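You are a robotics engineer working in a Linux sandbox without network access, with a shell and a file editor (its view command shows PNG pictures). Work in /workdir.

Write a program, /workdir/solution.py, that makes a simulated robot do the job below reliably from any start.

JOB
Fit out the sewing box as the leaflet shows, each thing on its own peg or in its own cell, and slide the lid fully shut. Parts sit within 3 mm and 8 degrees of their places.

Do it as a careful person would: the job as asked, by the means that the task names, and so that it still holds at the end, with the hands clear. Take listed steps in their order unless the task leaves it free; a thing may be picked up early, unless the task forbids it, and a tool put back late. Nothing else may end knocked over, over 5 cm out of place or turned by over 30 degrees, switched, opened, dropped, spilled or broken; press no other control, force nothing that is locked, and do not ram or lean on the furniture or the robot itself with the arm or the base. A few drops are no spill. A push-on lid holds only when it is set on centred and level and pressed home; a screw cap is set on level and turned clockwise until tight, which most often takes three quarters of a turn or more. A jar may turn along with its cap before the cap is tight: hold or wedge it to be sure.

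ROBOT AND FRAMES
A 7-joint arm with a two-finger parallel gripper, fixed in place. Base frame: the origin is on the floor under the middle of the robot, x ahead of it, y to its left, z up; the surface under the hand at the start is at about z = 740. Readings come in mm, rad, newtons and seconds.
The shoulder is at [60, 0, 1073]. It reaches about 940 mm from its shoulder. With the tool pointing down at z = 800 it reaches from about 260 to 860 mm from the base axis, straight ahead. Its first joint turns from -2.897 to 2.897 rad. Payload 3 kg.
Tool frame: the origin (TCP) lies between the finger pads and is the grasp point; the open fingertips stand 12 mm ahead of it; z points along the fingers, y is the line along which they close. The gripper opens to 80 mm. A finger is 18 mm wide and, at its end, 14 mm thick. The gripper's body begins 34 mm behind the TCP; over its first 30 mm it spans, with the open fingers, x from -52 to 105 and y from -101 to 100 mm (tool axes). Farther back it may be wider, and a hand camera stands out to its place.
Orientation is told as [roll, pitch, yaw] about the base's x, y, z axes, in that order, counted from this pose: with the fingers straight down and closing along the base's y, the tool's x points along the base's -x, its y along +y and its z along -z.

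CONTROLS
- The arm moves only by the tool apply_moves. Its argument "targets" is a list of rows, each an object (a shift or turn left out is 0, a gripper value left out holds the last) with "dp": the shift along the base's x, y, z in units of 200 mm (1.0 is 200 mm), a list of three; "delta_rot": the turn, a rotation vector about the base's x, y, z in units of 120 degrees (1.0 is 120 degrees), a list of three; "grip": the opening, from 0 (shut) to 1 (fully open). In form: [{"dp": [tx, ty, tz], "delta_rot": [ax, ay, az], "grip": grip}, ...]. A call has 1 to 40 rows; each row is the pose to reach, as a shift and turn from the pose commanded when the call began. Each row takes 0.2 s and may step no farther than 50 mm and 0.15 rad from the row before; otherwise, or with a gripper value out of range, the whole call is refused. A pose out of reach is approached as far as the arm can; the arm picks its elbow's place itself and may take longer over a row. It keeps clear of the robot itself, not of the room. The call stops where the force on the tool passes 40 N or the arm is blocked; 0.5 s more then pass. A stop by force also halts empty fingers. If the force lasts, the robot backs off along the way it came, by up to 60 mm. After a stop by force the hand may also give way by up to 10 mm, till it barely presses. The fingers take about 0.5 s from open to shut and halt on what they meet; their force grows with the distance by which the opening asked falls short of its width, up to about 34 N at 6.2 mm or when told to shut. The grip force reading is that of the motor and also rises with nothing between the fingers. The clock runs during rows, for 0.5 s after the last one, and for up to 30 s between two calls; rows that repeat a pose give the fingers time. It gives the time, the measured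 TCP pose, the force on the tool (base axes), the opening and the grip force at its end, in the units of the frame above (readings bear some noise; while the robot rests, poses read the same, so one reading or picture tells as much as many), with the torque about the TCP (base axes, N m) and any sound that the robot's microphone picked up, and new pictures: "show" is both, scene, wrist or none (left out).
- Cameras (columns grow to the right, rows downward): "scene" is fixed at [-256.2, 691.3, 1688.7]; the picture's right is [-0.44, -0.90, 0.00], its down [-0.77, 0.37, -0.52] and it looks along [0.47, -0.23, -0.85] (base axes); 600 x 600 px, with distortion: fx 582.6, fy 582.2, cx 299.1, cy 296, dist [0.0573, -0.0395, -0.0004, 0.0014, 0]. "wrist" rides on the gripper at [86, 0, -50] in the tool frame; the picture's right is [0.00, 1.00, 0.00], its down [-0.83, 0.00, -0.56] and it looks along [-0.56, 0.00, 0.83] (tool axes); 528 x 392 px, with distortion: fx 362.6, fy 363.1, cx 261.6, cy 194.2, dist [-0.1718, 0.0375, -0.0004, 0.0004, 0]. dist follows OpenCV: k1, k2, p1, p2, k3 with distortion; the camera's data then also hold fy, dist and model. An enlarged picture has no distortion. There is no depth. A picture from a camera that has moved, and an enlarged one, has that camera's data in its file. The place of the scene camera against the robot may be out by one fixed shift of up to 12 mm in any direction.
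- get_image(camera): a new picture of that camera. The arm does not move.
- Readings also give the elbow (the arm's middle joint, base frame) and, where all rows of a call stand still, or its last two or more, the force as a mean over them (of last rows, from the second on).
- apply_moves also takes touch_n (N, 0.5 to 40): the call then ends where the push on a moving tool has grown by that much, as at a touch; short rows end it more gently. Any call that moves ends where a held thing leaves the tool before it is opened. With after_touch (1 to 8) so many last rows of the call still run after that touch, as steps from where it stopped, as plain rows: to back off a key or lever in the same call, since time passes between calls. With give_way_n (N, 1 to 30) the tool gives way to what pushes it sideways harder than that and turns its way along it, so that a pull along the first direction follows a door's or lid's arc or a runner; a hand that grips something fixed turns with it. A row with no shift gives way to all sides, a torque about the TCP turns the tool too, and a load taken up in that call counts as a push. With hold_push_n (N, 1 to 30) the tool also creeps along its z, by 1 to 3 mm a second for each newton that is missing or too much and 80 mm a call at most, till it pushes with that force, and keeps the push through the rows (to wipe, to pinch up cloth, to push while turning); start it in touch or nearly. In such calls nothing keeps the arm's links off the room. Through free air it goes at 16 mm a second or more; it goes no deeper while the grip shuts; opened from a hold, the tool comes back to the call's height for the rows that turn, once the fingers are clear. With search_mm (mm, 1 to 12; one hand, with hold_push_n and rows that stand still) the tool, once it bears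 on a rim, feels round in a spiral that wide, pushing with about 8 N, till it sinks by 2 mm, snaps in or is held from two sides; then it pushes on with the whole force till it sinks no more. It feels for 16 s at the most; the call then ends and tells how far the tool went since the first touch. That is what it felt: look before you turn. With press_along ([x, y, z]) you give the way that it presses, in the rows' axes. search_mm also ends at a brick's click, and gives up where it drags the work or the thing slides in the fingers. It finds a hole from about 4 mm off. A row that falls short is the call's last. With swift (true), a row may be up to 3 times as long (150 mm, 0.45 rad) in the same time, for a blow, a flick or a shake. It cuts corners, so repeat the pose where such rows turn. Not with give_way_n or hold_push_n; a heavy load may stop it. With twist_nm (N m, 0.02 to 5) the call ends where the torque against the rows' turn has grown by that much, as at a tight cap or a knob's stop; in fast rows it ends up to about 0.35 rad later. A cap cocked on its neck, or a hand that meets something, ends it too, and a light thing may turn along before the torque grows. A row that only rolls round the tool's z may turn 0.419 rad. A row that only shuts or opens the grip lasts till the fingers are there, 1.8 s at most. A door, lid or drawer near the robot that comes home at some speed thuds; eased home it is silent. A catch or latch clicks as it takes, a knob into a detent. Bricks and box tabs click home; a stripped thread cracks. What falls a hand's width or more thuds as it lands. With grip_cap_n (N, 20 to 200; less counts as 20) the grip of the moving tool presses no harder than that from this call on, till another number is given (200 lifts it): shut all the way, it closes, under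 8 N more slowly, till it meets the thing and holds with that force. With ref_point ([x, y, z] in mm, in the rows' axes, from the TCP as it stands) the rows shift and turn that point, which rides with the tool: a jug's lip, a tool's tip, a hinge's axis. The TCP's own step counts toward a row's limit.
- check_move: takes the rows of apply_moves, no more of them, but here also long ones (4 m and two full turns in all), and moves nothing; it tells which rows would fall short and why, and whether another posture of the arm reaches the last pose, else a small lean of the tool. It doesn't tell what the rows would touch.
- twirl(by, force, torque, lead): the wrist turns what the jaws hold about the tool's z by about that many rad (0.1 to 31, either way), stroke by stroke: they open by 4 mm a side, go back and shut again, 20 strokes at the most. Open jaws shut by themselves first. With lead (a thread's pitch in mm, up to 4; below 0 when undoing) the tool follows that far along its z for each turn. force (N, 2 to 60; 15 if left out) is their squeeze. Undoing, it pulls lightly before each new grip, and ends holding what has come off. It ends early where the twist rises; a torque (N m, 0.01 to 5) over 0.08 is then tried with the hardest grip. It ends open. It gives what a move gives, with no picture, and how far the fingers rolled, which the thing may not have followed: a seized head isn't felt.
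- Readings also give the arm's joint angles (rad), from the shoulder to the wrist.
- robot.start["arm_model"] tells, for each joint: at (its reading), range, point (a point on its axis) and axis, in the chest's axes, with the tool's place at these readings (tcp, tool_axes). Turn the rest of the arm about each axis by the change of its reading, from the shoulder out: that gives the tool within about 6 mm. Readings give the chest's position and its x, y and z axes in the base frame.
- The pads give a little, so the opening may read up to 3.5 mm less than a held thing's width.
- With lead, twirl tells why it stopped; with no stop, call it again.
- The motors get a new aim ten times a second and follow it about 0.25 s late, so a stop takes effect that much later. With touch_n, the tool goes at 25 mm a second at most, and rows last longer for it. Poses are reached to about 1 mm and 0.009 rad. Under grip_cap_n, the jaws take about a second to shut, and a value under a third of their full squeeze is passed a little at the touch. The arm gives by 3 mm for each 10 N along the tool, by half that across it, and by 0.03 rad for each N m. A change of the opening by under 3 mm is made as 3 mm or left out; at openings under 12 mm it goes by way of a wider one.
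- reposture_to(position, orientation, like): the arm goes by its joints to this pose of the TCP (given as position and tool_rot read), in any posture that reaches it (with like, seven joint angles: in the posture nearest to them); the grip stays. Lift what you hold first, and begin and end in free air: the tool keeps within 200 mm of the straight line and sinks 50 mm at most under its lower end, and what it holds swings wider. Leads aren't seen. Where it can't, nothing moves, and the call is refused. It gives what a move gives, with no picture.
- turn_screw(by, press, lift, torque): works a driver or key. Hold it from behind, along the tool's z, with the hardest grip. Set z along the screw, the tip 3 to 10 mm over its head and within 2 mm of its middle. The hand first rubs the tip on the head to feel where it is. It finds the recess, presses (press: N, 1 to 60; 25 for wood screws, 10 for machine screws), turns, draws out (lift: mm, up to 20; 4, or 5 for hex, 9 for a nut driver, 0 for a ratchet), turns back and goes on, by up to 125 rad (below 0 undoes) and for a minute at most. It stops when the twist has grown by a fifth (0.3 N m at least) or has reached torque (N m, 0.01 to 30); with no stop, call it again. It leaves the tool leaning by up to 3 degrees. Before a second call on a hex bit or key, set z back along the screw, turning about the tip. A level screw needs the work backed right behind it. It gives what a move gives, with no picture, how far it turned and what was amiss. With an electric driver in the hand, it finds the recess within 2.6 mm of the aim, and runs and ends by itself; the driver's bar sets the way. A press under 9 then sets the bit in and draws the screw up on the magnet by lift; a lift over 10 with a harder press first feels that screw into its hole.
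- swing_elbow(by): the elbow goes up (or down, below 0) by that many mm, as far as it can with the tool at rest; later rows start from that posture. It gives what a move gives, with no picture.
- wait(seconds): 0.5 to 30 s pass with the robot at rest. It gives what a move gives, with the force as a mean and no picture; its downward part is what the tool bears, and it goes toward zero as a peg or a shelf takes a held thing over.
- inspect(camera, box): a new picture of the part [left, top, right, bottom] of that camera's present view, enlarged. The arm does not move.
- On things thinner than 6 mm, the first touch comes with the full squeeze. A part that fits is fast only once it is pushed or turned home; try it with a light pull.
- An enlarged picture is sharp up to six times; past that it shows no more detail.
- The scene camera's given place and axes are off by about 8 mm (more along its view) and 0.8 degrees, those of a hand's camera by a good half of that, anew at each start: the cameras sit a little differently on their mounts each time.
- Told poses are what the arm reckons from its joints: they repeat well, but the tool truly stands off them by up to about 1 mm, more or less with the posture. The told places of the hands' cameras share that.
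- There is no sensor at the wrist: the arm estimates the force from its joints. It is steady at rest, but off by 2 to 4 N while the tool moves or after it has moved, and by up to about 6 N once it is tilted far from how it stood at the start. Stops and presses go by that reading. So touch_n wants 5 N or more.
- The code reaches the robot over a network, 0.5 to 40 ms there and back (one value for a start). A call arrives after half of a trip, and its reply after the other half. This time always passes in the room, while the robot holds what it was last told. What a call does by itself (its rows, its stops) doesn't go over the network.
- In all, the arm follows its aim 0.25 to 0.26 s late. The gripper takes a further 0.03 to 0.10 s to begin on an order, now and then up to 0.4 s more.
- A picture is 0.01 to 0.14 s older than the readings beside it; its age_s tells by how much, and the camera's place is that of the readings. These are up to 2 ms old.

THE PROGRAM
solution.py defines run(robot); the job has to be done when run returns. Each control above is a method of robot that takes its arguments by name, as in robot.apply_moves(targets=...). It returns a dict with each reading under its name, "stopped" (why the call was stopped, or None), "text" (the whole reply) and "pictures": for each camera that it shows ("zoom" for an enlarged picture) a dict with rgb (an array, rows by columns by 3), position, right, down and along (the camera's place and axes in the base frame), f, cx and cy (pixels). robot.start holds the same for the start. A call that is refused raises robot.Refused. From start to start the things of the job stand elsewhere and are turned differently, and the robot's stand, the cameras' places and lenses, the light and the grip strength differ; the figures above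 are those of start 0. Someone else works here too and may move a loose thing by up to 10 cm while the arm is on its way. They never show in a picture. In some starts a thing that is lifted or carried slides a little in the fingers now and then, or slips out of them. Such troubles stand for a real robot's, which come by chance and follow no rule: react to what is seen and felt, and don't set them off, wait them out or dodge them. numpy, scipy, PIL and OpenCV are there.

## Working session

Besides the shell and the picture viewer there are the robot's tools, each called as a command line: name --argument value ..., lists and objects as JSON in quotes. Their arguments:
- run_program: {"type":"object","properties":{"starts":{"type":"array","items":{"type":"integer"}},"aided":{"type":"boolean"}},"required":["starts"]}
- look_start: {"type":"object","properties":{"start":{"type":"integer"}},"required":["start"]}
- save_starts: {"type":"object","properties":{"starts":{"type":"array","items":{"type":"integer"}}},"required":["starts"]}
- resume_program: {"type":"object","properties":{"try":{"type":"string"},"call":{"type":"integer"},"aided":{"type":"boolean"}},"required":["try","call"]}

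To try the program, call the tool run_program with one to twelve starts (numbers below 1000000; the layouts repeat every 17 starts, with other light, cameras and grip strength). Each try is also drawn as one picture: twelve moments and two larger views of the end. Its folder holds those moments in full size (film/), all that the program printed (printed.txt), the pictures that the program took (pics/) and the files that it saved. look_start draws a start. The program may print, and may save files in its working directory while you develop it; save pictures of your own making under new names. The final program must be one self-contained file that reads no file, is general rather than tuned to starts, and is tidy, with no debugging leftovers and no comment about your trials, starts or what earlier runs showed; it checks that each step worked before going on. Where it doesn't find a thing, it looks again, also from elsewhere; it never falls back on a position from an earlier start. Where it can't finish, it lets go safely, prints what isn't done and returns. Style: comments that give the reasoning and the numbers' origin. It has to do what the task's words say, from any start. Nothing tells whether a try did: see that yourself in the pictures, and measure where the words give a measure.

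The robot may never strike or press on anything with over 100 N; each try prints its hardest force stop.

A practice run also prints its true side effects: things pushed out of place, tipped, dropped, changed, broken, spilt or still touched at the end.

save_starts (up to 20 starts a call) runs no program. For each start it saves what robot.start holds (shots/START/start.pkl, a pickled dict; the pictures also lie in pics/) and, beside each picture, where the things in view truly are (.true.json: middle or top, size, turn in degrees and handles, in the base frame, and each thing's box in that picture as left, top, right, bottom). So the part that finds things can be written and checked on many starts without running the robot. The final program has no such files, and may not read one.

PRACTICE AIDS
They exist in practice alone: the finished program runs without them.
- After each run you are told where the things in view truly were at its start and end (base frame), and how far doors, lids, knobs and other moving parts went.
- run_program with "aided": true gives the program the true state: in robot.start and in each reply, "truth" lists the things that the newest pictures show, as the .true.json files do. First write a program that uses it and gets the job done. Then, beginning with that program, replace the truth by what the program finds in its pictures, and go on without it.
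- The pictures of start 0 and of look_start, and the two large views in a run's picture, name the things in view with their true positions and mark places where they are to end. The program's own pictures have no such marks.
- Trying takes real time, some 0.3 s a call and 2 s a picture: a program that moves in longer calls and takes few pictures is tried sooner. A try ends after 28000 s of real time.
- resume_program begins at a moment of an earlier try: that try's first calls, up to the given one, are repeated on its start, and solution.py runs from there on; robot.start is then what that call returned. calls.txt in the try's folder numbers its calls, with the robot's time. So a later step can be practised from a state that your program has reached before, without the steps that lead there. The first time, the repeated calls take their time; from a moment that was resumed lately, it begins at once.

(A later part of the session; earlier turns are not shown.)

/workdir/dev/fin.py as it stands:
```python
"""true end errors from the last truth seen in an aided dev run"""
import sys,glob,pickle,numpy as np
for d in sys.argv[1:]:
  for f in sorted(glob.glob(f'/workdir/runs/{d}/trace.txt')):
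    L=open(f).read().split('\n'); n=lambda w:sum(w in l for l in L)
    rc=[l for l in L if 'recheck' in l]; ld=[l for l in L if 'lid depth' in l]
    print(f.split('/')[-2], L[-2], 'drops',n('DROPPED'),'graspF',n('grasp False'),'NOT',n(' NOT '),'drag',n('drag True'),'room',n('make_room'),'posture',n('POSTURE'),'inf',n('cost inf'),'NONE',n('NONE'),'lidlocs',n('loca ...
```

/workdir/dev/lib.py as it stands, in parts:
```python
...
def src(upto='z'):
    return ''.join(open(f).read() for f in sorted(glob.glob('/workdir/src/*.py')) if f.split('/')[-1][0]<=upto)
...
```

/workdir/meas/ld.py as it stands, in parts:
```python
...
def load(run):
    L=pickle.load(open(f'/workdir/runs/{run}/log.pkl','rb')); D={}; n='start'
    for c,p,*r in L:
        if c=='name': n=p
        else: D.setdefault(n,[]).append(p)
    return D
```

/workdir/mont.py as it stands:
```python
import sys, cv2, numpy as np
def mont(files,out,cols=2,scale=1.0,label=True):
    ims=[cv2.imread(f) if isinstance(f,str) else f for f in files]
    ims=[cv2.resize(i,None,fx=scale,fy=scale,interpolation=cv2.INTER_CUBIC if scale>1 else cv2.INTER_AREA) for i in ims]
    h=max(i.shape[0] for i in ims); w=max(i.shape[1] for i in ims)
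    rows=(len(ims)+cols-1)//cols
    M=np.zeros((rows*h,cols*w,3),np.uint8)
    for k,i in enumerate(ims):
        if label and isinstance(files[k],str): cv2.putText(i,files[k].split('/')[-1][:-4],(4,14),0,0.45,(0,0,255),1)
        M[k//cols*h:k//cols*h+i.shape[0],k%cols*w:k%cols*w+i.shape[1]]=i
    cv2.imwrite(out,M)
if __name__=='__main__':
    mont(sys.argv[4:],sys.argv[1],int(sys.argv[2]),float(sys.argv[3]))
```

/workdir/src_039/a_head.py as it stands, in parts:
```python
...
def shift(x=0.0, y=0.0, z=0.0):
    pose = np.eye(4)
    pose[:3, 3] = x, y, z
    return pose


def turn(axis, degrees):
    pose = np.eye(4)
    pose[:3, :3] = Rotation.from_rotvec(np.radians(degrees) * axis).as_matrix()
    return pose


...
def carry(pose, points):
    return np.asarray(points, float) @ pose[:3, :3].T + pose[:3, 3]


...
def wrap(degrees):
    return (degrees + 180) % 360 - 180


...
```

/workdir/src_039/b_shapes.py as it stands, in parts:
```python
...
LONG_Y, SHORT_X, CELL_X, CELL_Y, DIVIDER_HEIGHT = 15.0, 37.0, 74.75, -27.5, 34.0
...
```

run_program --starts '[98,99,100,102,103,104,105,106,107,108,109,111]' --aided true

```text
start 98: the program ran to its end; ended at 866 s after 426 calls; force stops 0; side effects: none; picture: runs/040_start98/film.png
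truly, at the start (base frame, mm): walnut sewing box middle [460.0, 531.0, 778.0], turned -45.0 degrees; long divider middle [222.0, 756.0, 766.0], turned 25.0 degrees; short divider middle [257.0, 681.0, 772.0], turned 45.0 degrees; short divider middle [292.0, 646.0, 772.0], turned 45.0 degrees; pink silk reel middle [615.0, 427.0, 766.0], turned 89.0 degrees; orange silk reel middle [756.0, 329.0, 766.0], turned 73.0 degrees; green silk reel middle [772.0, 476.0, 757.0], turned 151.0 degrees; purple silk reel middle [633.0, 550.0, 757.0], turned -106.0 degrees; brass thimble middle [807.0, 390.0, 750.0], turned 121.0 degrees; bobbin block middle [192.0, 571.0, 763.0], turned 88.0 degrees; cream bobbin middle [555.0, 155.0, 755.0], turned -81.0 degrees; cream bobbin middle [366.0, 219.0, 746.0], turned 15.0 degrees; cream bobbin middle [447.0, 144.0, 749.0], turned -41.0 degrees; cream bobbin middle [515.0, 297.0, 755.0], turned 112.0 degrees; red pincushion middle [35.0, 606.0, 767.0], turned 134.0 degrees; round tape measure middle [489.0, 218.0, 758.0], turned -8.0 degrees
truly, at the end (base frame, mm): walnut sewing box middle [458.0, 531.0, 778.0], turned -45.0 degrees; long divider middle [467.0, 541.0, 771.0], turned -45.0 degrees; short divider middle [413.0, 538.0, 771.0], turned -135.0 degrees; short divider middle [465.0, 486.0, 771.0], turned -135.0 degrees; pink silk reel middle [429.0, 622.0, 771.0], turned -1.0 degrees; orange silk reel middle [459.0, 591.0, 771.0], turned 88.0 degrees; green silk reel middle [489.0, 562.0, 771.0], turned 137.0 degrees; purple silk reel middle [519.0, 532.0, 771.0], turned -91.0 degrees; brass thimble middle [549.0, 503.0, 780.0], turned 121.0 degrees; bobbin block middle [439.0, 514.0, 768.0], turned -45.0 degrees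; cream bobbin middle [442.0, 538.0, 778.0], turned -112.0 degrees; cream bobbin middle [415.0, 511.0, 778.0], turned 30.0 degrees; cream bobbin middle [437.0, 489.0, 778.0], turned -141.0 degrees; cream bobbin middle [464.0, 516.0, 778.0], turned -170.0 degrees; red pincushion middle [385.0, 565.0, 772.0], turned -41.0 degrees; round tape measure middle [493.0, 459.0, 763.0], turned -44.0 degrees
Done: all parts are in place and the lid is shut.

start 99: the program ran to its end; ended at 857 s after 430 calls; force stops 0; side effects: none; picture: runs/040_start99/film.png
truly, at the start (base frame, mm): walnut sewing box middle [425.0, 566.0, 778.0], turned -45.0 degrees; long divider middle [152.0, 788.0, 766.0], turned -171.0 degrees; short divider middle [221.0, 716.0, 772.0], turned 45.0 degrees; short divider middle [257.0, 681.0, 772.0], turned 45.0 degrees; pink silk reel middle [521.0, 429.0, 766.0], turned -116.0 degrees; orange silk reel middle [758.0, 410.0, 752.0], turned -45.0 degrees; green silk reel middle [676.0, 404.0, 766.0], turned -144.0 degrees; purple silk reel middle [469.0, 679.0, 757.0], turned 30.0 degrees; brass thimble middle [622.0, 549.0, 750.0], turned -72.0 degrees; bobbin block middle [203.0, 598.0, 763.0], turned -93.0 degrees; cream bobbin middle [435.0, 257.0, 755.0], turned -123.0 degrees; cream bobbin middle [361.0, 298.0, 755.0], turned 70.0 degrees; cream bobbin middle [445.0, 373.0, 755.0], turned -13.0 degrees; cream bobbin middle [379.0, 259.0, 755.0], turned -100.0 degrees; red pincushion middle [-19.0, 653.0, 763.0], turned -52.0 degrees; round tape measure middle [497.0, 116.0, 755.0], turned -166.0 degrees
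truly, at the end (base frame, mm): walnut sewing box middle [424.0, 568.0, 778.0], turned -45.0 degrees; long divider middle [434.0, 576.0, 771.0], turned -45.0 degrees; short divider middle [379.0, 575.0, 771.0], turned 45.0 degrees; short divider middle [432.0, 522.0, 771.0], turned 45.0 degrees; pink silk reel middle [396.0, 658.0, 771.0], turned 154.0 degrees; orange silk reel middle [426.0, 628.0, 771.0], turned 34.0 degrees; green silk reel middle [455.0, 598.0, 771.0], turned -68.0 degrees; purple silk reel middle [485.0, 569.0, 771.0], turned 45.0 degrees; brass thimble middle [514.0, 539.0, 780.0], turned -71.0 degrees; bobbin block middle [406.0, 549.0, 768.0], turned 136.0 degrees; cream bobbin middle [408.0, 573.0, 778.0], turned -154.0 degrees; cream bobbin middle [403.0, 524.0, 778.0], turned -20.0 degrees; cream bobbin middle [382.0, 546.0, 778.0], turned -104.0 degrees; cream bobbin middle [430.0, 552.0, 778.0], turned -23.0 degrees; red pincushion middle [352.0, 601.0, 772.0], turned -17.0 degrees; round tape measure middle [458.0, 496.0, 763.0], turned -44.0 degrees
Done: all parts are in place and the lid is shut.

start 100: the program ran to its end; ended at 813 s after 411 calls; force stops 0; side effects: none; picture: runs/040_start100/film.png
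truly, at the start (base frame, mm): walnut sewing box middle [651.0, 50.0, 778.0], turned -90.0 degrees; long divider middle [690.0, 333.0, 766.0], turned 92.0 degrees; short divider middle [613.0, 300.0, 772.0], turned 0.0 degrees; short divider middle [613.0, 250.0, 772.0], turned 0.0 degrees; pink silk reel middle [712.0, -107.0, 766.0], turned 49.0 degrees; orange silk reel middle [774.0, -33.0, 757.0], turned -168.0 degrees; green silk reel middle [776.0, -153.0, 757.0], turned -105.0 degrees; purple silk reel middle [850.0, -238.0, 757.0], turned 136.0 degrees; brass thimble middle [735.0, -233.0, 759.0], turned 36.0 degrees; bobbin block middle [410.0, 244.0, 763.0], turned -47.0 degrees; cream bobbin middle [462.0, -241.0, 755.0], turned 95.0 degrees; cream bobbin middle [499.0, -199.0, 755.0], turned 17.0 degrees; cream bobbin middle [426.0, -216.0, 755.0], turned -80.0 degrees; cream bobbin middle [458.0, -295.0, 755.0], turned -132.0 degrees; red pincushion middle [472.0, 330.0, 767.0], turned 7.0 degrees; round tape measure middle [380.0, -321.0, 755.0], turned -57.0 degrees
truly, at the end (base frame, mm): walnut sewing box middle [651.0, 52.0, 778.0], turned -90.0 degrees; long divider middle [664.0, 53.0, 771.0], turned -90.0 degrees; short divider middle [624.0, 15.0, 771.0], turned 0.0 degrees; short divider middle [624.0, 90.0, 771.0], turned 0.0 degrees; pink silk reel middle [694.0, 136.0, 771.0], turned 154.0 degrees; orange silk reel middle [694.0, 94.0, 771.0], turned 177.0 degrees; green silk reel middle [694.0, 52.0, 771.0], turned -121.0 degrees; purple silk reel middle [694.0, 10.0, 771.0], turned 120.0 degrees; brass thimble middle [693.0, -32.0, 780.0], turned 35.0 degrees; bobbin block middle [624.0, 52.0, 768.0], turned -88.0 degrees;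 cream bobbin middle [644.0, 37.0, 778.0], turned 172.0 degrees; cream bobbin middle [643.0, 68.0, 778.0], turned 3.0 degrees; cream bobbin middle [606.0, 36.0, 778.0], turned -157.0 degrees; cream bobbin middle [605.0, 67.0, 778.0], turned 171.0 degrees; red pincushion middle [623.0, 127.0, 772.0], turned 147.0 degrees; round tape measure middle [623.0, -23.0, 763.0], turned -89.0 degrees
Done: all parts are in place and the lid is shut.

start 102: the program ran to its end; ended at 836 s after 410 calls; force stops 0; side effects: none; picture: runs/040_start102/film.png
truly, at the start (base frame, mm): walnut sewing box middle [352.0, 571.0, 778.0], turned -45.0 degrees; long divider middle [45.0, 808.0, 757.0], turned -136.0 degrees; short divider middle [147.0, 719.0, 772.0], turned 45.0 degrees; short divider middle [183.0, 684.0, 772.0], turned 45.0 degrees; pink silk reel middle [584.0, 426.0, 766.0], turned -177.0 degrees; orange silk reel middle [483.0, 467.0, 766.0], turned 160.0 degrees; green silk reel middle [521.0, 532.0, 766.0], turned 132.0 degrees; purple silk reel middle [556.0, 488.0, 766.0], turned 133.0 degrees; brass thimble middle [694.0, 485.0, 750.0], turned -154.0 degrees; bobbin block middle [44.0, 526.0, 763.0], turned -111.0 degrees; cream bobbin middle [477.0, 342.0, 755.0], turned -30.0 degrees; cream bobbin middle [364.0, 229.0, 755.0], turned -158.0 degrees; cream bobbin middle [277.0, 282.0, 755.0], turned 14.0 degrees; cream bobbin middle [321.0, 257.0, 755.0], turned 167.0 degrees; red pincushion middle [-68.0, 618.0, 767.0], turned -21.0 degrees; round tape measure middle [465.0, 176.0, 758.0], turned 50.0 degrees
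truly, at the end (base frame, mm): walnut sewing box middle [350.0, 572.0, 778.0], turned -45.0 degrees; long divider middle [359.0, 581.0, 771.0], turned -45.0 degrees; short divider middle [357.0, 527.0, 771.0], turned 45.0 degrees; short divider middle [305.0, 579.0, 771.0], turned 45.0 degrees; pink silk reel middle [321.0, 662.0, 771.0], turned 123.0 degrees; orange silk reel middle [351.0, 632.0, 771.0], turned 161.0 degrees; green silk reel middle [381.0, 602.0, 771.0], turned 163.0 degrees; purple silk reel middle [410.0, 573.0, 771.0], turned 118.0 degrees; brass thimble middle [439.0, 543.0, 780.0], turned -153.0 degrees; bobbin block middle [331.0, 553.0, 768.0], turned 135.0 degrees; cream bobbin middle [355.0, 556.0, 778.0], turned -138.0 degrees; cream bobbin middle [334.0, 578.0, 778.0], turned 128.0 degrees; cream bobbin middle [329.0, 529.0, 778.0], turned -35.0 degrees; cream bobbin middle [307.0, 551.0, 778.0], turned 63.0 degrees; red pincushion middle [278.0, 605.0, 772.0], turned 115.0 degrees; round tape measure middle [385.0, 499.0, 763.0], turned -44.0 degrees
Done: all parts are in place and the lid is shut.

start 103: the program ran to its end; ended at 1093 s after 534 calls; force stops 0; side effects: none; picture: runs/040_start103/film.png
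truly, at the start (base frame, mm): walnut sewing box middle [390.0, 460.0, 778.0], turned -45.0 degrees; long divider middle [152.0, 644.0, 772.0], turned 45.0 degrees; short divider middle [186.0, 610.0, 772.0], turned 45.0 degrees; short divider middle [221.0, 575.0, 772.0], turned 45.0 degrees; pink silk reel middle [667.0, 254.0, 766.0], turned -7.0 degrees; orange silk reel middle [661.0, 353.0, 752.0], turned 123.0 degrees; green silk reel middle [796.0, 370.0, 757.0], turned -94.0 degrees; purple silk reel middle [503.0, 504.0, 757.0], turned -151.0 degrees; brass thimble middle [518.0, 311.0, 759.0], turned 33.0 degrees; bobbin block middle [146.0, 499.0, 763.0], turned 142.0 degrees; cream bobbin middle [327.0, 182.0, 755.0], turned -158.0 degrees; cream bobbin middle [235.0, 214.0, 746.0], turned -59.0 degrees; cream bobbin middle [454.0, 198.0, 755.0], turned 127.0 degrees; cream bobbin middle [447.0, 18.0, 755.0], turned -136.0 degrees; red pincushion middle [22.0, 598.0, 767.0], turned -75.0 degrees; round tape measure middle [471.0, 132.0, 758.0], turned 53.0 degrees
truly, at the end (base frame, mm): walnut sewing box middle [388.0, 462.0, 778.0], turned -45.0 degrees; long divider middle [397.0, 472.0, 771.0], turned -45.0 degrees; short divider middle [395.0, 417.0, 771.0], turned 45.0 degrees; short divider middle [343.0, 470.0, 771.0], turned -135.0 degrees; pink silk reel middle [359.0, 552.0, 771.0], turned -118.0 degrees; orange silk reel middle [389.0, 523.0, 771.0], turned -116.0 degrees; green silk reel middle [419.0, 493.0, 771.0], turned 100.0 degrees; purple silk reel middle [448.0, 463.0, 771.0], turned -166.0 degrees; brass thimble middle [477.0, 434.0, 780.0], turned -87.0 degrees; bobbin block middle [368.0, 443.0, 768.0], turned -45.0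 degrees; cream bobbin middle [392.0, 445.0, 778.0], turned -38.0 degrees; cream bobbin middle [344.0, 441.0, 778.0], turned -60.0 degrees; cream bobbin middle [371.0, 467.0, 778.0], turned 32.0 degrees; cream bobbin middle [366.0, 419.0, 778.0], turned -177.0 degrees; red pincushion middle [316.0, 496.0, 772.0], turned 0.0 degrees; round tape measure middle [422.0, 391.0, 763.0], turned -45.0 degrees
Done: all parts are in place and the lid is shut.

start 104: the program ran to its end; ended at 916 s after 439 calls; force stops 0; side effects: none; picture: runs/040_start104/film.png
truly, at the start (base frame, mm): walnut sewing box middle [460.0, 531.0, 778.0], turned -45.0 degrees; long divider middle [190.0, 725.0, 766.0], turned -115.0 degrees; short divider middle [257.0, 681.0, 772.0], turned 45.0 degrees; short divider middle [292.0, 646.0, 772.0], turned 45.0 degrees; pink silk reel middle [601.0, 341.0, 766.0], turned 157.0 degrees; orange silk reel middle [786.0, 407.0, 757.0], turned 26.0 degrees; green silk reel middle [634.0, 424.0, 766.0], turned -128.0 degrees; purple silk reel middle [649.0, 475.0, 766.0], turned -148.0 degrees; brass thimble middle [737.0, 471.0, 750.0], turned 13.0 degrees; bobbin block middle [156.0, 537.0, 763.0], turned -154.0 degrees; cream bobbin middle [270.0, 540.0, 755.0], turned -18.0 degrees; cream bobbin middle [535.0, 257.0, 755.0], turned 69.0 degrees; cream bobbin middle [372.0, 210.0, 749.0], turned -43.0 degrees; cream bobbin middle [534.0, 364.0, 755.0], turned 71.0 degrees; red pincushion middle [66.0, 630.0, 767.0], turned 153.0 degrees; round tape measure middle [421.0, 259.0, 758.0], turned 40.0 degrees
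truly, at the end (base frame, mm): walnut sewing box middle [459.0, 531.0, 778.0], turned -45.0 degrees; long divider middle [468.0, 540.0, 771.0], turned -45.0 degrees; short divider middle [466.0, 486.0, 771.0], turned 45.0 degrees; short divider middle [414.0, 538.0, 771.0], turned 45.0 degrees; pink silk reel middle [430.0, 622.0, 771.0], turned 67.0 degrees; orange silk reel middle [460.0, 591.0, 771.0], turned 70.0 degrees; green silk reel middle [490.0, 562.0, 771.0], turned -98.0 degrees; purple silk reel middle [520.0, 532.0, 771.0], turned -119.0 degrees; brass thimble middle [548.0, 502.0, 780.0], turned -18.0 degrees; bobbin block middle [441.0, 512.0, 768.0], turned 135.0 degrees; cream bobbin middle [444.0, 537.0, 778.0], turned 57.0 degrees; cream bobbin middle [466.0, 514.0, 778.0], turned 66.0 degrees; cream bobbin middle [439.0, 488.0, 778.0], turned -69.0 degrees; cream bobbin middle [417.0, 510.0, 778.0], turned 25.0 degrees; red pincushion middle [388.0, 565.0, 772.0], turned 148.0 degrees; round tape measure middle [493.0, 459.0, 763.0], turned -44.0 degrees
Done: all parts are in place and the lid is shut.

start 105: the program ran to its end; ended at 985 s after 480 calls; force stops 0; side effects: none; picture: runs/040_start105/film.png
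truly, at the start (base frame, mm): walnut sewing box middle [460.0, 531.0, 778.0], turned -45.0 degrees; long divider middle [223.0, 715.0, 772.0], turned 45.0 degrees; short divider middle [257.0, 681.0, 772.0], turned 45.0 degrees; short divider middle [292.0, 646.0, 772.0], turned 45.0 degrees; pink silk reel middle [588.0, 574.0, 757.0], turned 151.0 degrees; orange silk reel middle [720.0, 455.0, 757.0], turned -47.0 degrees; green silk reel middle [787.0, 360.0, 757.0], turned -32.0 degrees; purple silk reel middle [551.0, 620.0, 752.0], turned -37.0 degrees; brass thimble middle [703.0, 373.0, 759.0], turned -127.0 degrees; bobbin block middle [171.0, 512.0, 763.0], turned 73.0 degrees; cream bobbin middle [483.0, 250.0, 755.0], turned 127.0 degrees; cream bobbin middle [550.0, 356.0, 755.0], turned -53.0 degrees; cream bobbin middle [503.0, 302.0, 755.0], turned 71.0 degrees; cream bobbin middle [439.0, 227.0, 755.0], turned -16.0 degrees; red pincushion middle [116.0, 752.0, 758.0], turned -29.0 degrees; round tape measure middle [573.0, 160.0, 758.0], turned 164.0 degrees
truly, at the end (base frame, mm): walnut sewing box middle [460.0, 531.0, 778.0], turned -45.0 degrees; long divider middle [469.0, 541.0, 771.0], turned -45.0 degrees; short divider middle [415.0, 539.0, 771.0], turned 45.0 degrees; short divider middle [467.0, 486.0, 771.0], turned 45.0 degrees; pink silk reel middle [431.0, 622.0, 771.0], turned -163.0 degrees; orange silk reel middle [461.0, 591.0, 771.0], turned -16.0 degrees; green silk reel middle [491.0, 562.0, 771.0], turned 13.0 degrees; purple silk reel middle [520.0, 532.0, 771.0], turned 5.0 degrees; brass thimble middle [549.0, 502.0, 780.0], turned 157.0 degrees; bobbin block middle [440.0, 512.0, 768.0], turned -45.0 degrees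; cream bobbin middle [416.0, 510.0, 778.0], turned 67.0 degrees; cream bobbin middle [438.0, 488.0, 778.0], turned -157.0 degrees; cream bobbin middle [443.0, 537.0, 778.0], turned 27.0 degrees; cream bobbin middle [465.0, 515.0, 778.0], turned 78.0 degrees; red pincushion middle [388.0, 565.0, 772.0], turned 16.0 degrees; round tape measure middle [494.0, 459.0, 763.0], turned -45.0 degrees
Done: all parts are in place and the lid is shut.

start 106: the program ran to its end; ended at 967 s after 490 calls; force stops 0; side effects: none; picture: runs/040_start106/film.png
truly, at the start (base frame, mm): walnut sewing box middle [460.0, 460.0, 778.0], turned -45.0 degrees; long divider middle [223.0, 644.0, 772.0], turned 45.0 degrees; short divider middle [257.0, 610.0, 772.0], turned 45.0 degrees; short divider middle [292.0, 575.0, 772.0], turned 45.0 degrees; pink silk reel middle [586.0, 340.0, 766.0], turned 42.0 degrees; orange silk reel middle [666.0, 410.0, 757.0], turned -121.0 degrees; green silk reel middle [757.0, 330.0, 757.0], turned -98.0 degrees; purple silk reel middle [834.0, 349.0, 757.0], turned 65.0 degrees; brass thimble middle [750.0, 271.0, 759.0], turned -30.0 degrees; bobbin block middle [201.0, 486.0, 763.0], turned -92.0 degrees; cream bobbin middle [503.0, 289.0, 755.0], turned -111.0 degrees; cream bobbin middle [421.0, 170.0, 755.0], turned -162.0 degrees; cream bobbin middle [564.0, 103.0, 755.0], turned -159.0 degrees; cream bobbin middle [503.0, 19.0, 749.0], turned -51.0 degrees; red pincushion middle [84.0, 668.0, 758.0], turned -58.0 degrees; round tape measure middle [512.0, 137.0, 758.0], turned -109.0 degrees
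truly, at the end (base frame, mm): walnut sewing box middle [460.0, 460.0, 778.0], turned -45.0 degrees; long divider middle [468.0, 469.0, 771.0], turned -45.0 degrees; short divider middle [466.0, 415.0, 771.0], turned 45.0 degrees; short divider middle [414.0, 467.0, 771.0], turned 45.0 degrees; pink silk reel middle [431.0, 550.0, 771.0], turned -179.0 degrees; orange silk reel middle [461.0, 520.0, 771.0], turned -136.0 degrees; green silk reel middle [491.0, 491.0, 771.0], turned -52.0 degrees; purple silk reel middle [520.0, 461.0, 771.0], turned 19.0 degrees; brass thimble middle [550.0, 431.0, 780.0], turned 15.0 degrees; bobbin block middle [442.0, 441.0, 768.0], turned 137.0 degrees; cream bobbin middle [418.0, 438.0, 778.0], turned -126.0 degrees; cream bobbin middle [443.0, 465.0, 778.0], turned 157.0 degrees; cream bobbin middle [466.0, 444.0, 778.0], turned -161.0 degrees; cream bobbin middle [440.0, 417.0, 778.0], turned 40.0 degrees; red pincushion middle [388.0, 494.0, 772.0], turned 7.0 degrees; round tape measure middle [494.0, 388.0, 763.0], turned -45.0 degrees
Done: all parts are in place and the lid is shut.

start 107: the program ran to its end; ended at 981 s after 484 calls; force stops 0; side effects: none; picture: runs/040_start107/film.png
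truly, at the start (base frame, mm): walnut sewing box middle [385.0, 606.0, 778.0], turned -53.0 degrees; long divider middle [117.0, 750.0, 772.0], turned 45.0 degrees; short divider middle [151.0, 716.0, 772.0], turned 45.0 degrees; short divider middle [186.0, 681.0, 772.0], turned 45.0 degrees; pink silk reel middle [633.0, 357.0, 766.0], turned 124.0 degrees; orange silk reel middle [599.0, 500.0, 752.0], turned 139.0 degrees; green silk reel middle [424.0, 426.0, 766.0], turned -123.0 degrees; purple silk reel middle [486.0, 407.0, 766.0], turned -97.0 degrees; brass thimble middle [688.0, 466.0, 750.0], turned 80.0 degrees; bobbin block middle [134.0, 579.0, 763.0], turned -126.0 degrees; cream bobbin middle [270.0, 272.0, 755.0], turned -120.0 degrees; cream bobbin middle [407.0, 376.0, 755.0], turned -18.0 degrees; cream bobbin middle [328.0, 226.0, 755.0], turned -127.0 degrees; cream bobbin middle [338.0, 337.0, 755.0], turned -65.0 degrees; red pincushion middle [10.0, 552.0, 767.0], turned -98.0 degrees; round tape measure middle [425.0, 250.0, 758.0], turned 148.0 degrees
truly, at the end (base frame, mm): walnut sewing box middle [385.0, 607.0, 778.0], turned -53.0 degrees; long divider middle [395.0, 614.0, 771.0], turned -53.0 degrees; short divider middle [341.0, 620.0, 771.0], turned 37.0 degrees; short divider middle [385.0, 561.0, 771.0], turned 36.0 degrees; pink silk reel middle [370.0, 700.0, 771.0], turned 70.0 degrees; orange silk reel middle [394.0, 666.0, 771.0], turned -148.0 degrees; green silk reel middle [419.0, 633.0, 771.0], turned 124.0 degrees; purple silk reel middle [445.0, 599.0, 771.0], turned 150.0 degrees; brass thimble middle [470.0, 565.0, 780.0], turned 58.0 degrees; bobbin block middle [364.0, 590.0, 768.0], turned -54.0 degrees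; cream bobbin middle [339.0, 591.0, 778.0], turned 171.0 degrees; cream bobbin middle [358.0, 566.0, 778.0], turned -117.0 degrees; cream bobbin middle [370.0, 614.0, 778.0], turned 136.0 degrees; cream bobbin middle [388.0, 589.0, 778.0], turned 6.0 degrees; red pincushion middle [318.0, 649.0, 772.0], turned 7.0 degrees; round tape measure middle [409.0, 530.0, 763.0], turned -53.0 degrees
Done: all parts are in place and the lid is shut.

start 108: the program ran to its end; ended at 1292 s after 616 calls; force stops 0; side effects: none; picture: runs/040_start108/film.png
truly, at the start (base frame, mm): walnut sewing box middle [460.0, 531.0, 778.0], turned -45.0 degrees; long divider middle [175.0, 781.0, 752.0], turned 6.0 degrees; short divider middle [257.0, 681.0, 772.0], turned 45.0 degrees; short divider middle [292.0, 646.0, 772.0], turned 45.0 degrees; pink silk reel middle [735.0, 451.0, 757.0], turned -24.0 degrees; orange silk reel middle [545.0, 621.0, 757.0], turned -156.0 degrees; green silk reel middle [596.0, 582.0, 757.0], turned 91.0 degrees; purple silk reel middle [813.0, 456.0, 757.0], turned -83.0 degrees; brass thimble middle [773.0, 315.0, 748.0], turned -100.0 degrees; bobbin block middle [146.0, 462.0, 763.0], turned -134.0 degrees; cream bobbin middle [530.0, 132.0, 755.0], turned -101.0 degrees; cream bobbin middle [479.0, 214.0, 755.0], turned -133.0 degrees; cream bobbin middle [380.0, 243.0, 755.0], turned -43.0 degrees; cream bobbin middle [455.0, 129.0, 749.0], turned -40.0 degrees; red pincushion middle [17.0, 721.0, 758.0], turned 11.0 degrees; round tape measure middle [586.0, 152.0, 758.0], turned 131.0 degrees
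truly, at the end (base frame, mm): walnut sewing box middle [460.0, 533.0, 778.0], turned -45.0 degrees; long divider middle [469.0, 542.0, 771.0], turned -45.0 degrees; short divider middle [467.0, 487.0, 771.0], turned -135.0 degrees; short divider middle [415.0, 540.0, 771.0], turned 45.0 degrees; pink silk reel middle [431.0, 623.0, 771.0], turned 51.0 degrees; orange silk reel middle [461.0, 592.0, 771.0], turned -142.0 degrees; green silk reel middle [491.0, 563.0, 771.0], turned 92.0 degrees; purple silk reel middle [520.0, 533.0, 771.0], turned -39.0 degrees; brass thimble middle [550.0, 503.0, 780.0], turned 57.0 degrees; bobbin block middle [441.0, 512.0, 768.0], turned 135.0 degrees; cream bobbin middle [444.0, 537.0, 778.0], turned 169.0 degrees; cream bobbin middle [466.0, 515.0, 778.0], turned -71.0 degrees; cream bobbin middle [417.0, 510.0, 778.0], turned -134.0 degrees; cream bobbin middle [439.0, 488.0, 778.0], turned 22.0 degrees; red pincushion middle [389.0, 566.0, 772.0], turned 117.0 degrees; round tape measure middle [493.0, 460.0, 763.0], turned -44.0 degrees
Done: all parts are in place and the lid is shut.

start 109: the program ran to its end; ended at 1124 s after 549 calls; force stops 0; side effects: none; picture: runs/040_start109/film.png
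truly, at the start (base frame, mm): walnut sewing box middle [814.0, 121.0, 778.0], turned -93.0 degrees; long divider middle [785.0, 401.0, 766.0], turned -89.0 degrees; short divider middle [713.0, 400.0, 772.0], turned 0.0 degrees; short divider middle [713.0, 350.0, 772.0], turned 0.0 degrees; pink silk reel middle [900.0, -99.0, 757.0], turned 61.0 degrees; orange silk reel middle [800.0, -195.0, 766.0], turned -55.0 degrees; green silk reel middle [816.0, -56.0, 766.0], turned -139.0 degrees; purple silk reel middle [755.0, -71.0, 766.0], turned 156.0 degrees; brass thimble middle [862.0, -38.0, 750.0], turned 130.0 degrees; bobbin block middle [505.0, 357.0, 763.0], turned -14.0 degrees; cream bobbin middle [550.0, -218.0, 750.0], turned -154.0 degrees; cream bobbin middle [509.0, -93.0, 755.0], turned -137.0 degrees; cream bobbin middle [570.0, -102.0, 755.0], turned -87.0 degrees; cream bobbin middle [470.0, -3.0, 751.0], turned 39.0 degrees; red pincushion middle [645.0, 493.0, 767.0], turned -176.0 degrees; round tape measure middle [474.0, -153.0, 757.0], turned 168.0 degrees
truly, at the end (base frame, mm): walnut sewing box middle [814.0, 123.0, 778.0], turned -93.0 degrees; long divider middle [827.0, 122.0, 771.0], turned -93.0 degrees; short divider middle [789.0, 161.0, 771.0], turned -2.0 degrees; short divider middle [785.0, 87.0, 771.0], turned -2.0 degrees; pink silk reel middle [861.0, 205.0, 771.0], turned 88.0 degrees; orange silk reel middle [859.0, 163.0, 771.0], turned 33.0 degrees; green silk reel middle [857.0, 121.0, 771.0], turned 174.0 degrees; purple silk reel middle [856.0, 79.0, 771.0], turned 33.0 degrees; brass thimble middle [854.0, 36.0, 780.0], turned -131.0 degrees; bobbin block middle [786.0, 125.0, 768.0], turned -90.0 degrees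; cream bobbin middle [767.0, 109.0, 778.0], turned -81.0 degrees; cream bobbin middle [806.0, 110.0, 778.0], turned -78.0 degrees; cream bobbin middle [805.0, 140.0, 778.0], turned -175.0 degrees; cream bobbin middle [767.0, 140.0, 778.0], turned -26.0 degrees; red pincushion middle [791.0, 199.0, 772.0], turned -58.0 degrees; round tape measure middle [784.0, 49.0, 763.0], turned -92.0 degrees
Done: all parts are in place and the lid is shut.

start 111: the program ran to its end; ended at 919 s after 452 calls; force stops 0; side effects: none; picture: runs/040_start111/film.png
truly, at the start (base frame, mm): walnut sewing box middle [460.0, 531.0, 778.0], turned -45.0 degrees; long divider middle [157.0, 780.0, 757.0], turned -123.0 degrees; short divider middle [257.0, 681.0, 772.0], turned 45.0 degrees; short divider middle [292.0, 646.0, 772.0], turned 45.0 degrees; pink silk reel middle [754.0, 344.0, 766.0], turned 14.0 degrees; orange silk reel middle [561.0, 368.0, 766.0], turned -146.0 degrees; green silk reel middle [780.0, 412.0, 757.0], turned -48.0 degrees; purple silk reel middle [731.0, 439.0, 757.0], turned 109.0 degrees; brass thimble middle [612.0, 419.0, 759.0], turned -15.0 degrees; bobbin block middle [220.0, 535.0, 763.0], turned -29.0 degrees; cream bobbin middle [462.0, 240.0, 755.0], turned -38.0 degrees; cream bobbin middle [429.0, 162.0, 746.0], turned 28.0 degrees; cream bobbin middle [536.0, 331.0, 755.0], turned 81.0 degrees; cream bobbin middle [530.0, 75.0, 746.0], turned 162.0 degrees; red pincushion middle [-3.0, 688.0, 758.0], turned -54.0 degrees; round tape measure middle [384.0, 227.0, 758.0], turned 133.0 degrees
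truly, at the end (base frame, mm): walnut sewing box middle [460.0, 531.0, 778.0], turned -45.0 degrees; long divider middle [469.0, 541.0, 771.0], turned -45.0 degrees; short divider middle [467.0, 486.0, 771.0], turned -135.0 degrees; short divider middle [415.0, 539.0, 771.0], turned 45.0 degrees; pink silk reel middle [432.0, 621.0, 771.0], turned 16.0 degrees; orange silk reel middle [461.0, 591.0, 771.0], turned 169.0 degrees; green silk reel middle [490.0, 562.0, 771.0], turned -4.0 degrees; purple silk reel middle [520.0, 532.0, 771.0], turned 136.0 degrees; brass thimble middle [549.0, 502.0, 780.0], turned -90.0 degrees; bobbin block middle [440.0, 511.0, 768.0], turned -45.0 degrees; cream bobbin middle [442.0, 536.0, 778.0], turned -126.0 degrees; cream bobbin middle [438.0, 487.0, 778.0], turned 7.0 degrees; cream bobbin middle [465.0, 514.0, 778.0], turned 156.0 degrees; cream bobbin middle [416.0, 509.0, 778.0], turned 148.0 degrees; red pincushion middle [388.0, 565.0, 772.0], turned 50.0 degrees; round tape measure middle [493.0, 459.0, 763.0], turned -45.0 degrees
Done: all parts are in place and the lid is shut.
```

```bash
cd /workdir && python3 dev/anom.py '040_*' | grep -v "changed by as much"; python3 dev/fin.py '040_*' | cut -c1-150; cat > dev/trueoff.py <<'E'
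# true offsets of the parts from their seats in the box frame, from the last truth in the trace
import sys,glob,pickle,numpy as np
from lib import *
exec(src('z'))
for d in sorted(glob.glob('/workdir/runs/'+sys.argv[1])):
    S=pickle.load(open(d+'/trace.pkl','rb'))
    e=[e for e in S['events'] if e['name']=='recheck']
    if not e: continue
    T=e[-1]['truth']; box=[t for t in T if 'sewing box' in t['name']][0]
    B=shift(*box['centre'])@turn(Z,box['yaw']); out=[]
    for key,xy in (('block',(0,CELL_Y)),('tape',(CELL_X,CELL_Y)),('cushion',(-CELL_X,CELL_Y))):
        for t in T:
            if key in t['name']: out.append(f"{key} {carry(inv(B),np.array(t['centre']))[:2]-xy} {wrap(t['yaw']-box['yaw']):.0f}")
    print(d.split('/')[-1],' | '.join(out))
E
cd dev; python3 trueoff.py '0[34][90]_*' | tail -24
```

```text
== 040_start100  [813s p128] end cpu 249s mem 323 MB
== 040_start102  [836s p129] end cpu 255s mem 361 MB
== 040_start103 {'orange reel': 4} [1093s p161] end cpu 273s mem 369 MB
[232s p37] DROPPED off home [389.3 5.5 66.2] force [-1.1, -1.3, 0.8] q [ 37 -13 51]
[350s p56] DROPPED off home [331.1 -98.1 39.4] force [0.4, -0.4, 0.0] q [ 1 -1 28]
== 040_start104  [916s p136] end cpu 286s mem 385 MB
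== 040_start105 {'purple reel': 5} [985s p147] end cpu 261s mem 401 MB
[405s p63] DROPPED off home [ 248.2 -133.2 55.4] force [0.2, -0.1, -0.4] q [-2 2 36]
== 040_start106  [966s p151] end cpu 223s mem 307 MB
[207s p36] seat short divider fit0.42 find0.43 s0.15 NOT err 0.0 mm 0.0 deg [ 0. 0. -0.] | est-true [-1.8 1.3 -5.9] tilt 4 yaw 45.0
== 040_start107  [981s p150] end cpu 233s mem 312 MB
== 040_start108 {'bobbin': 8} [1292s p193] end cpu 344s mem 751 MB
[186s p37] DROPPED off home [ 28.1 -57.4 66.1] force [0.5, 0.5, 2.3] q [ 32 -10 21]
[482s p76] DROPPED off home [33.5 47.5 65.7] force [-1.0, -0.3, 2.1] q [ 0 1 30]
[591s p96] hold 0.26 moved [-0.2 0.4 3.6] turned [-0. 10.3 -0.1] w 14.6 | est-true [-3.1 1.1 3.8] tilt 89 yaw 91.0
[778s p119] seat bobbin s0.07 NOT err 0.7 mm 0.0 deg [-0.1 -0.4 -0.6] | est-true [-17.4 2. -4.6] tilt 90 yaw 98.0
[1015s p151] locate bobbin fit0.67 [ 216.6 -131.6 6.5] tilt 0 yaw 150 | est-true [ 3.3 -1.2 -4.6] tilt 151 yaw 80.0
== 040_start109 {'long divider': 4} [1124s p169] end cpu 304s mem 655 MB
[96s p19] DROPPED off home [-60.4 -11.5 65.3] force [0.9, -2.5, 1.0] q [15 2 52]
[872s p129] tab False [ 291.6 -325.2 9.2] tilt 25 yaw 3 | est-true [-0.7 0.3 0.2] tilt 25 yaw 168.0
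== 040_start111  [919s p139] end cpu 256s mem 330 MB
[565s p85] DROPPED off home [131.5 -74.8 50.3] force [-0.1, -0.6, 0.7] q [-9 6 30]
== 040_start98  [866s p130] end cpu 215s mem 301 MB
== 040_start99  [857s p132] end cpu 203s mem 278 MB
040_start100 [813s p128] end cpu 249s mem 323 MB drops 0 graspF 0 NOT 0 drag 0 room 0 posture 0 inf 0 NONE 0 lidlocs 3 | max 1.0  231.2
040_start102 [836s p129] end cpu 255s mem 361 MB drops 0 graspF 0 NOT 0 drag 0 room 0 posture 0 inf 0 NONE 0 lidlocs 3 | max 1.5  232.2
040_start103 [1093s p161] end cpu 273s mem 369 MB drops 2 graspF 0 NOT 0 drag 0 room 0 posture 0 inf 0 NONE 0 lidlocs 3 | max 1.7  231.6
040_start104 [916s p136] end cpu 286s mem 385 MB drops 0 graspF 0 NOT 0 drag 0 room 0 posture 0 inf 0 NONE 0 lidlocs 3 | max 1.7  231.3
040_start105 [985s p147] end cpu 261s mem 401 MB drops 1 graspF 0 NOT 0 drag 1 room 0 posture 0 inf 0 NONE 0 lidlocs 3 | max 1.1  231.5
040_start106 [966s p151] end cpu 223s mem 307 MB drops 0 graspF 1 NOT 1 drag 0 room 0 posture 0 inf 0 NONE 0 lidlocs 3 | max 1.4  231.3
040_start107 [981s p150] end cpu 233s mem 312 MB drops 0 graspF 2 NOT 0 drag 1 room 0 posture 0 inf 0 NONE 0 lidlocs 3 | max 1.2  231.5
040_start108 [1292s p193] end cpu 344s mem 751 MB drops 2 graspF 0 NOT 1 drag 2 room 0 posture 0 inf 0 NONE 0 lidlocs 3 | max 1.3  231.1
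040_start109 [1124s p169] end cpu 304s mem 655 MB drops 1 graspF 0 NOT 0 drag 1 room 0 posture 1 inf 0 NONE 0 lidlocs 3 | max 1.4  231.6
040_start111 [919s p139] end cpu 256s mem 330 MB drops 1 graspF 0 NOT 0 drag 1 room 0 posture 1 inf 0 NONE 0 lidlocs 3 | max 0.8  231.6
040_start98 [866s p130] end cpu 215s mem 301 MB drops 0 graspF 0 NOT 0 drag 0 room 0 posture 0 inf 0 NONE 0 lidlocs 3 | max 1.8  231.4
040_start99 [857s p132] end cpu 203s mem 278 MB drops 0 graspF 0 NOT 0 drag 0 room 0 posture 0 inf 0 NONE 0 lidlocs 3 | max 1.0  231.3
039_start101 block [ 1.35 -1.31] -180 | tape [0.35 1.04] 1 | cushion [ 0.82 -0.41] -88
039_start80 block [ 0.   -0.78] -180 | tape [-0.5  -0.08] 0 | cushion [1.21 0.63] -111
039_start84 block [-1.22  0.23] -179 | tape [-0.17  0.18] 1 | cushion [-0.9   0.62] -87
039_start89 block [ 0.   -0.78] -180 | tape [-0.5  -0.08] 1 | cushion [-0.91 -0.08] -7
039_start90 block [ 0.82 -0.29] -180 | tape [-0.33  0.63] 1 | cushion [ 1.17 -0.62] 63
039_start91 block [-0.71 -0.08] -180 | tape [0.2  0.63] 1 | cushion [ 0.5  -0.08] 91
039_start92 block [-0.53 -0.57] 0 | tape [-0.23  0.36] 0 | cushion [0.06 0.55] 25
039_start93 block [ 0.71 -1.49] -180 | tape [ 0.2  -0.78] 1 | cushion [ 1.21 -0.78] -180
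039_start94 block [ 0.71 -1.49] 0 | tape [ 0.91 -0.08] 0 | cushion [ 0.5  -0.08] -154
039_start95 block [ 0.   -0.78] 179 | tape [0.2  0.63] 0 | cushion [-0.2   0.63] -176
039_start96 block [-0.71  1.34] -180 | tape [0.2  0.63] 1 | cushion [1.21 0.63] 26
039_start97 block [-0.71 -0.08] -180 | tape [0.2  0.63] 1 | cushion [ 0.5  -0.08] -81
040_start100 block [0.  0.5] 2 | tape [ 0.25 -0.5 ] 1 | cushion [-0.25 -0.5 ] -123
040_start102 block [0.71 1.34] -180 | tape [1.62 0.63] 1 | cushion [ 0.5  -0.08] 159
040_start103 block [-0.71 -0.08] -1 | tape [-0.5   1.34] 0 | cushion [-0.2   0.63] 45
040_start104 block [0.71 1.34] -180 | tape [-0.5  -0.08] 1 | cushion [ 0.5  -0.08] -167
040_start105 block [0.   0.63] 0 | tape [0.2  0.63] 0 | cushion [-0.2   0.63] 61
040_start106 block [0.71 1.34] -178 | tape [ 0.91 -0.08] 0 | cushion [-0.2   0.63] 52
040_start107 block [0.94 0.5 ] -1 | tape [0.39 0.93] 0 | cushion [0.69 0.67] 60
040_start108 block [ 1.41 -0.78] -180 | tape [ 0.2  -0.78] 1 | cushion [1.21 0.63] 162
040_start109 block [-0.53 -0.57] 3 | tape [0.77 0.42] 1 | cushion [1.06 0.61] 34
040_start111 block [ 0.   -0.78] 0 | tape [-0.5  -0.08] 0 | cushion [-0.2   0.63] 95
040_start98 block [-0.71  1.34] 0 | tape [0.2  0.63] 1 | cushion [-0.2  -0.78] 4
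040_start99 block [0.   0.63] -179 | tape [-0.5  -0.08] 1 | cushion [-0.2  -0.78] 28
```

```bash
cd /workdir && python3 build.py && awk 'length>120' solution.py | wc -l && python3 dev/unused.py; cat src/a_head.py; sed -n 478,640p src/g_job.py
```

```text
2506 lines
0
def run 2495
"""Fit out the sewing box as its leaflet shows and slide the lid shut.

Every thing is known by its shape.  The wrist camera is first calibrated on
the box; then each part is found by colour and outline, taken, measured again
in the fingers, and set in.  A part that lies on its side or too far out is
first stood up on a free spot of the board.  After each step a new picture has
to show the part in its place, or the step is done again.

Lengths are in mm and poses are 4 x 4 matrices.  Sizes are those of the kit's
parts, measured in enlarged pictures.
"""
import contextlib
import itertools
from functools import cached_property, lru_cache

import cv2
import numpy as np
from numpy.linalg import inv, norm
from scipy.spatial.transform import Rotation

X, Y, Z = np.eye(3)
DOWN = np.diag([-1.0, 1, -1, 1])        # the tool's axes when its orientation reads zero
TIP = 12.0                              # the fingertips stand so far ahead of the TCP
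PLAY = 6.0                              # the pads need 3 mm each to come down beside a thing
RANDOM = np.random.default_rng(0)


# ---------------------------------------------------------------- geometry

def shift(x=0.0, y=0.0, z=0.0):
    pose = np.eye(4)
    pose[:3, 3] = x, y, z
    return pose


def turn(axis, degrees):
    pose = np.eye(4)
    pose[:3, :3] = Rotation.from_rotvec(np.radians(degrees) * axis).as_matrix()
    return pose


def frame(x_axis, y_axis, z_axis, origin):
    """A pose from its axes, which are squared up as they may be rounded."""
    pose = shift(*origin)
    pose[:3, :3] = Rotation.from_matrix(np.c_[x_axis, y_axis, z_axis]).as_matrix()
    return pose


def carry(pose, points):
    return np.asarray(points, float) @ pose[:3, :3].T + pose[:3, 3]


def nudge(pose, step, about):
    """The pose shifted by step[:3] and turned by step[3:] (rad) about a point."""
    move = np.eye(4)
    move[:3, :3] = Rotation.from_rotvec(step[3:]).as_matrix()
    move[:3, 3] = about + step[:3] - move[:3, :3] @ about
    return move @ pose


def unit(v):
    v = np.asarray(v, float)
    return v / (norm(v, axis=-1, keepdims=True) + 1e-12)


def rotvec(start, end):
    return Rotation.from_matrix(end[:3, :3] @ start[:3, :3].T).as_rotvec()


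def angle(a, b):
    return np.degrees(np.arccos(np.clip(unit(a) @ unit(b), -1, 1)))


def heading(v):
    return np.degrees(np.arctan2(v[1], v[0]))


def wrap(degrees):
    return (degrees + 180) % 360 - 180


def ramp(values, zero, one):
    return np.clip((values - zero) / (one - zero), 0, 1)


def grid(*axes):
    return np.stack(np.meshgrid(*axes, indexing="ij"), -1).reshape(-1, len(axes))


    def measure_lid(self):
        """Views of the lid; none if it isn't found.  Where it is up on the box, that is measured too, and
        once more from elsewhere if the lid seems to miss the grooves: little of the box shows under it."""
        bench = self.bench
        if (views := bench.locate(self.lid)) and not self.lid_lies_flat():
            pose = self.lid.pose
            seen = bench.track(self.box, views)
            self.lid.pose = pose
            if not (seen and self.lid_depth()):
                bench.relocate(self.box)
                self.lid.pose = pose
        return views

    def lid_at(self, depth):
        return Options(LID.grips, [self.lid_pose(depth)], 0, self.bench.obstacles(self.lid), PLAY)

    def tare_lid(self):
        """The lid's nose is out of the picture, 16 cm from the knob, where the fit's least
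        bias would be millimetres.  So learn that bias while the held lid still lies flat."""
        bench, pose = self.bench, self.arm.pose @ self.bench.hold
        flat = shift(*pose[:2, 3], self.box.pose[2, 3]) @ turn(Z, heading(pose[:3, 0]))
        if abs(pose[2, 3] - flat[2, 3]) < 2.5 and norm(rotvec(pose, flat)) < 0.03:
            pose = flat
        view = bench.snap()
        self.measure_hold(view)
        self.bias = inv(pose) @ self.lid.pose
        bench.hold = inv(view.tool) @ pose

    def draw_lid_out(self):
        """If the held lid's nose is in the grooves, pull it out lengthwise: lifting would lift the box."""
        arm, pose = self.arm, self.arm.pose @ self.bench.hold
        x, y, z = carry(inv(self.lid_pose(0)) @ pose, (-LID_HALF, 0, 0))
        if x < 8 - LID_HALF and abs(y) < 12 and -25 < z < 7 and angle(pose[:3, 0], self.box.pose[:3, 0]) < 25:
            arm.follow(route(arm.aim, shift(*(12 - LID_HALF - x) * pose[:3, 0]) @ arm.aim, 4), touch_n=20)

    def enter_lid(self, watch):
        """Lead the held lid half way into its grooves; False if it doesn't go in.  If its nose misses,
        the light box is shoved along without a force that could be felt, so the fixed camera watches."""
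        arm, bench, lift = self.arm, self.bench, next(self.lid_lifts)
        self.carry_to(self.lid_pose(-20, 25) @ inv(bench.hold))
        earlier, watch = watch, bench.clear_watch()
        if arm.stalled or norm(bench.box_shift(earlier, watch)) > 3:
            return False
        tool = self.lid_pose(-10, lift) @ inv(bench.hold)
        arm.go(raised(tool, arm.aim[2, 3]))
        arm.feel(tool)
        # The hand's own small error of angle tells at the nose too: make up for it.
        nose = carry(bench.hold, (-LID_HALF, 0, 0))
        amends = shift(*carry(tool, nose) - carry(arm.pose, nose))
        # The mouth narrows from 6 mm to 4, so the nose is laid on the sill once it is in.
        for stage in ([(-8, lift), (4, lift), (8, lift - 1.8)], [(20, lift - 1.8)], [(40, lift - 1.5)]):
            tools = [arm.aim] + [amends @ self.lid_pose(*step) @ inv(bench.hold) for step in stage]
            arm.follow([pose for a, b in itertools.pairwise(tools) for pose in route(a, b, 2)], touch_n=15)
            self.lid.pose = arm.pose @ bench.hold
            shove = bench.box_shift(watch, bench.watch_box())
            if self.lid_depth() - norm(shove) < min(stage[-1][0] - 5, 25):
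                bench.move(self.box, shift(*shove) @ self.box.pose)
                return False
        arm.follow(route(arm.aim, self.lid_pose(130) @ inv(bench.hold), 5), touch_n=20)
        return True

    def push_lid(self):
        """Push the lid home with one finger behind the knob, so that only its own weight
        rubs in the grooves.  3 mm more than the way needs move the box, not the lid.
        Tells whether the finger got behind the knob."""
        arm, play = self.arm, 4
        plan = Plan(self.takes(self.lid), self.lid_at(GROOVE_LENGTH + play + 3))
        if np.isinf(plan.cost):
            raise Stuck("the lid's knob is out of reach")
        start, end = plan.tools
        self.bench.travel(shift(z=25) @ start, plan.grip.width + 2 * play)
        if behind := arm.feel(start):
            arm.feel(end, 20, 20)
            arm.go(shift(*play * self.box.pose[:3, 0]) @ arm.aim, 2)
            self.lid.pose = self.lid_pose(GROOVE_LENGTH)
        arm.rise(50)
        return behind

    def fetch_lid(self, views):
        """Bring the lid into its grooves.  If it leans on something, or doesn't go in, lay it flat for a new try."""
        bench, lid, watch = self.bench, self.lid, None
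        if self.lid_lies_flat():
            bench.relocate(self.box)
            watch = bench.clear_watch()
        ends = self.takes(lid), self.lid_at(-20), self.lid_at(130)
        plan = Plan(*ends)
        if watch is None or np.isinf(plan.cost):
            parks, watch = self.parks(lid, LID.grips, 0), None
            plan = Plan(*ends, parks) if np.isfinite(plan.cost) else Plan(ends[0], parks)
        if np.isinf(plan.cost):
            raise Stuck("the lid can't be brought to its grooves")
        if self.grasp(lid, plan, views):
            with self.carrying():
                if watch:
                    self.tare_lid()
                    self.arm.rise(45)
                    if self.enter_lid(watch):
                        self.let_go(self.width + 12)
                        return
                self.draw_lid_out()
                self.arm.rise(45)
                self.set_down(lid, None if watch else plan)

    def shut_lid(self):
        """Move the lid until a look shows it shut; False if that doesn't come about."""
        self.failed, pushed_from = [], np.inf
        for _ in range(14):
            views = self.measure_lid()
            if not views:
                return False
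            depth = self.lid_depth()
            if depth > GROOVE_LENGTH - 1.2:
                return True
            # A lid that a push hasn't moved is against a stop, and more would only shove the box.
            # The depth can read 2 mm short; past the end wall's face, 4 mm before it, only the end is left.
            if abs(depth - pushed_from) < 1.5:
                return depth > GROOVE_LENGTH - 3.5
            if depth == 0:
                self.fetch_lid(views)
                pushed_from = np.inf
            elif self.push_lid():
                pushed_from = depth
        return False

    # ---- the whole

    def work(self):
        """Do all steps; tells whether the lid is shut.  It stays off while a part is seen to be astray."""
        self.bench.take_stock()
        for part in self.steps:
            self.install(part)
        self.recheck()
        return not any(ASTRAY < part.errors()[0] < np.inf for part in self.steps) and self.shut_lid()

    def retire(self):
        """Put down what is still held, and take the hand clear."""
        arm, bench = self.arm, self.bench
        with self.carrying():
            if bench.held:
                with contextlib.suppress(Stuck):
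                    self.set_down(bench.held)
            if bench.held:
                arm.feel(shift(z=TABLE - arm.aim[2, 3]) @ arm.aim)
                self.let_go(OPEN)
        arm.go(raised(arm.aim, TABLE + 220))


def run(robot):
    job, shut = Job(robot), False
    try:
        shut = job.work()
    except (Stuck, robot.Refused) as trouble:
        print("Stopped:", trouble)
    with contextlib.suppress(robot.Refused):
        job.retire()
    undone = [f"the {part.kind.name} is not seen in its place" for part in job.steps if not part.is_home()]
    undone += ["the lid is not shut"] * (not shut)
    print("Not done: " + "; ".join(undone) if undone else "Done: all parts are in place and the lid is shut.")
```

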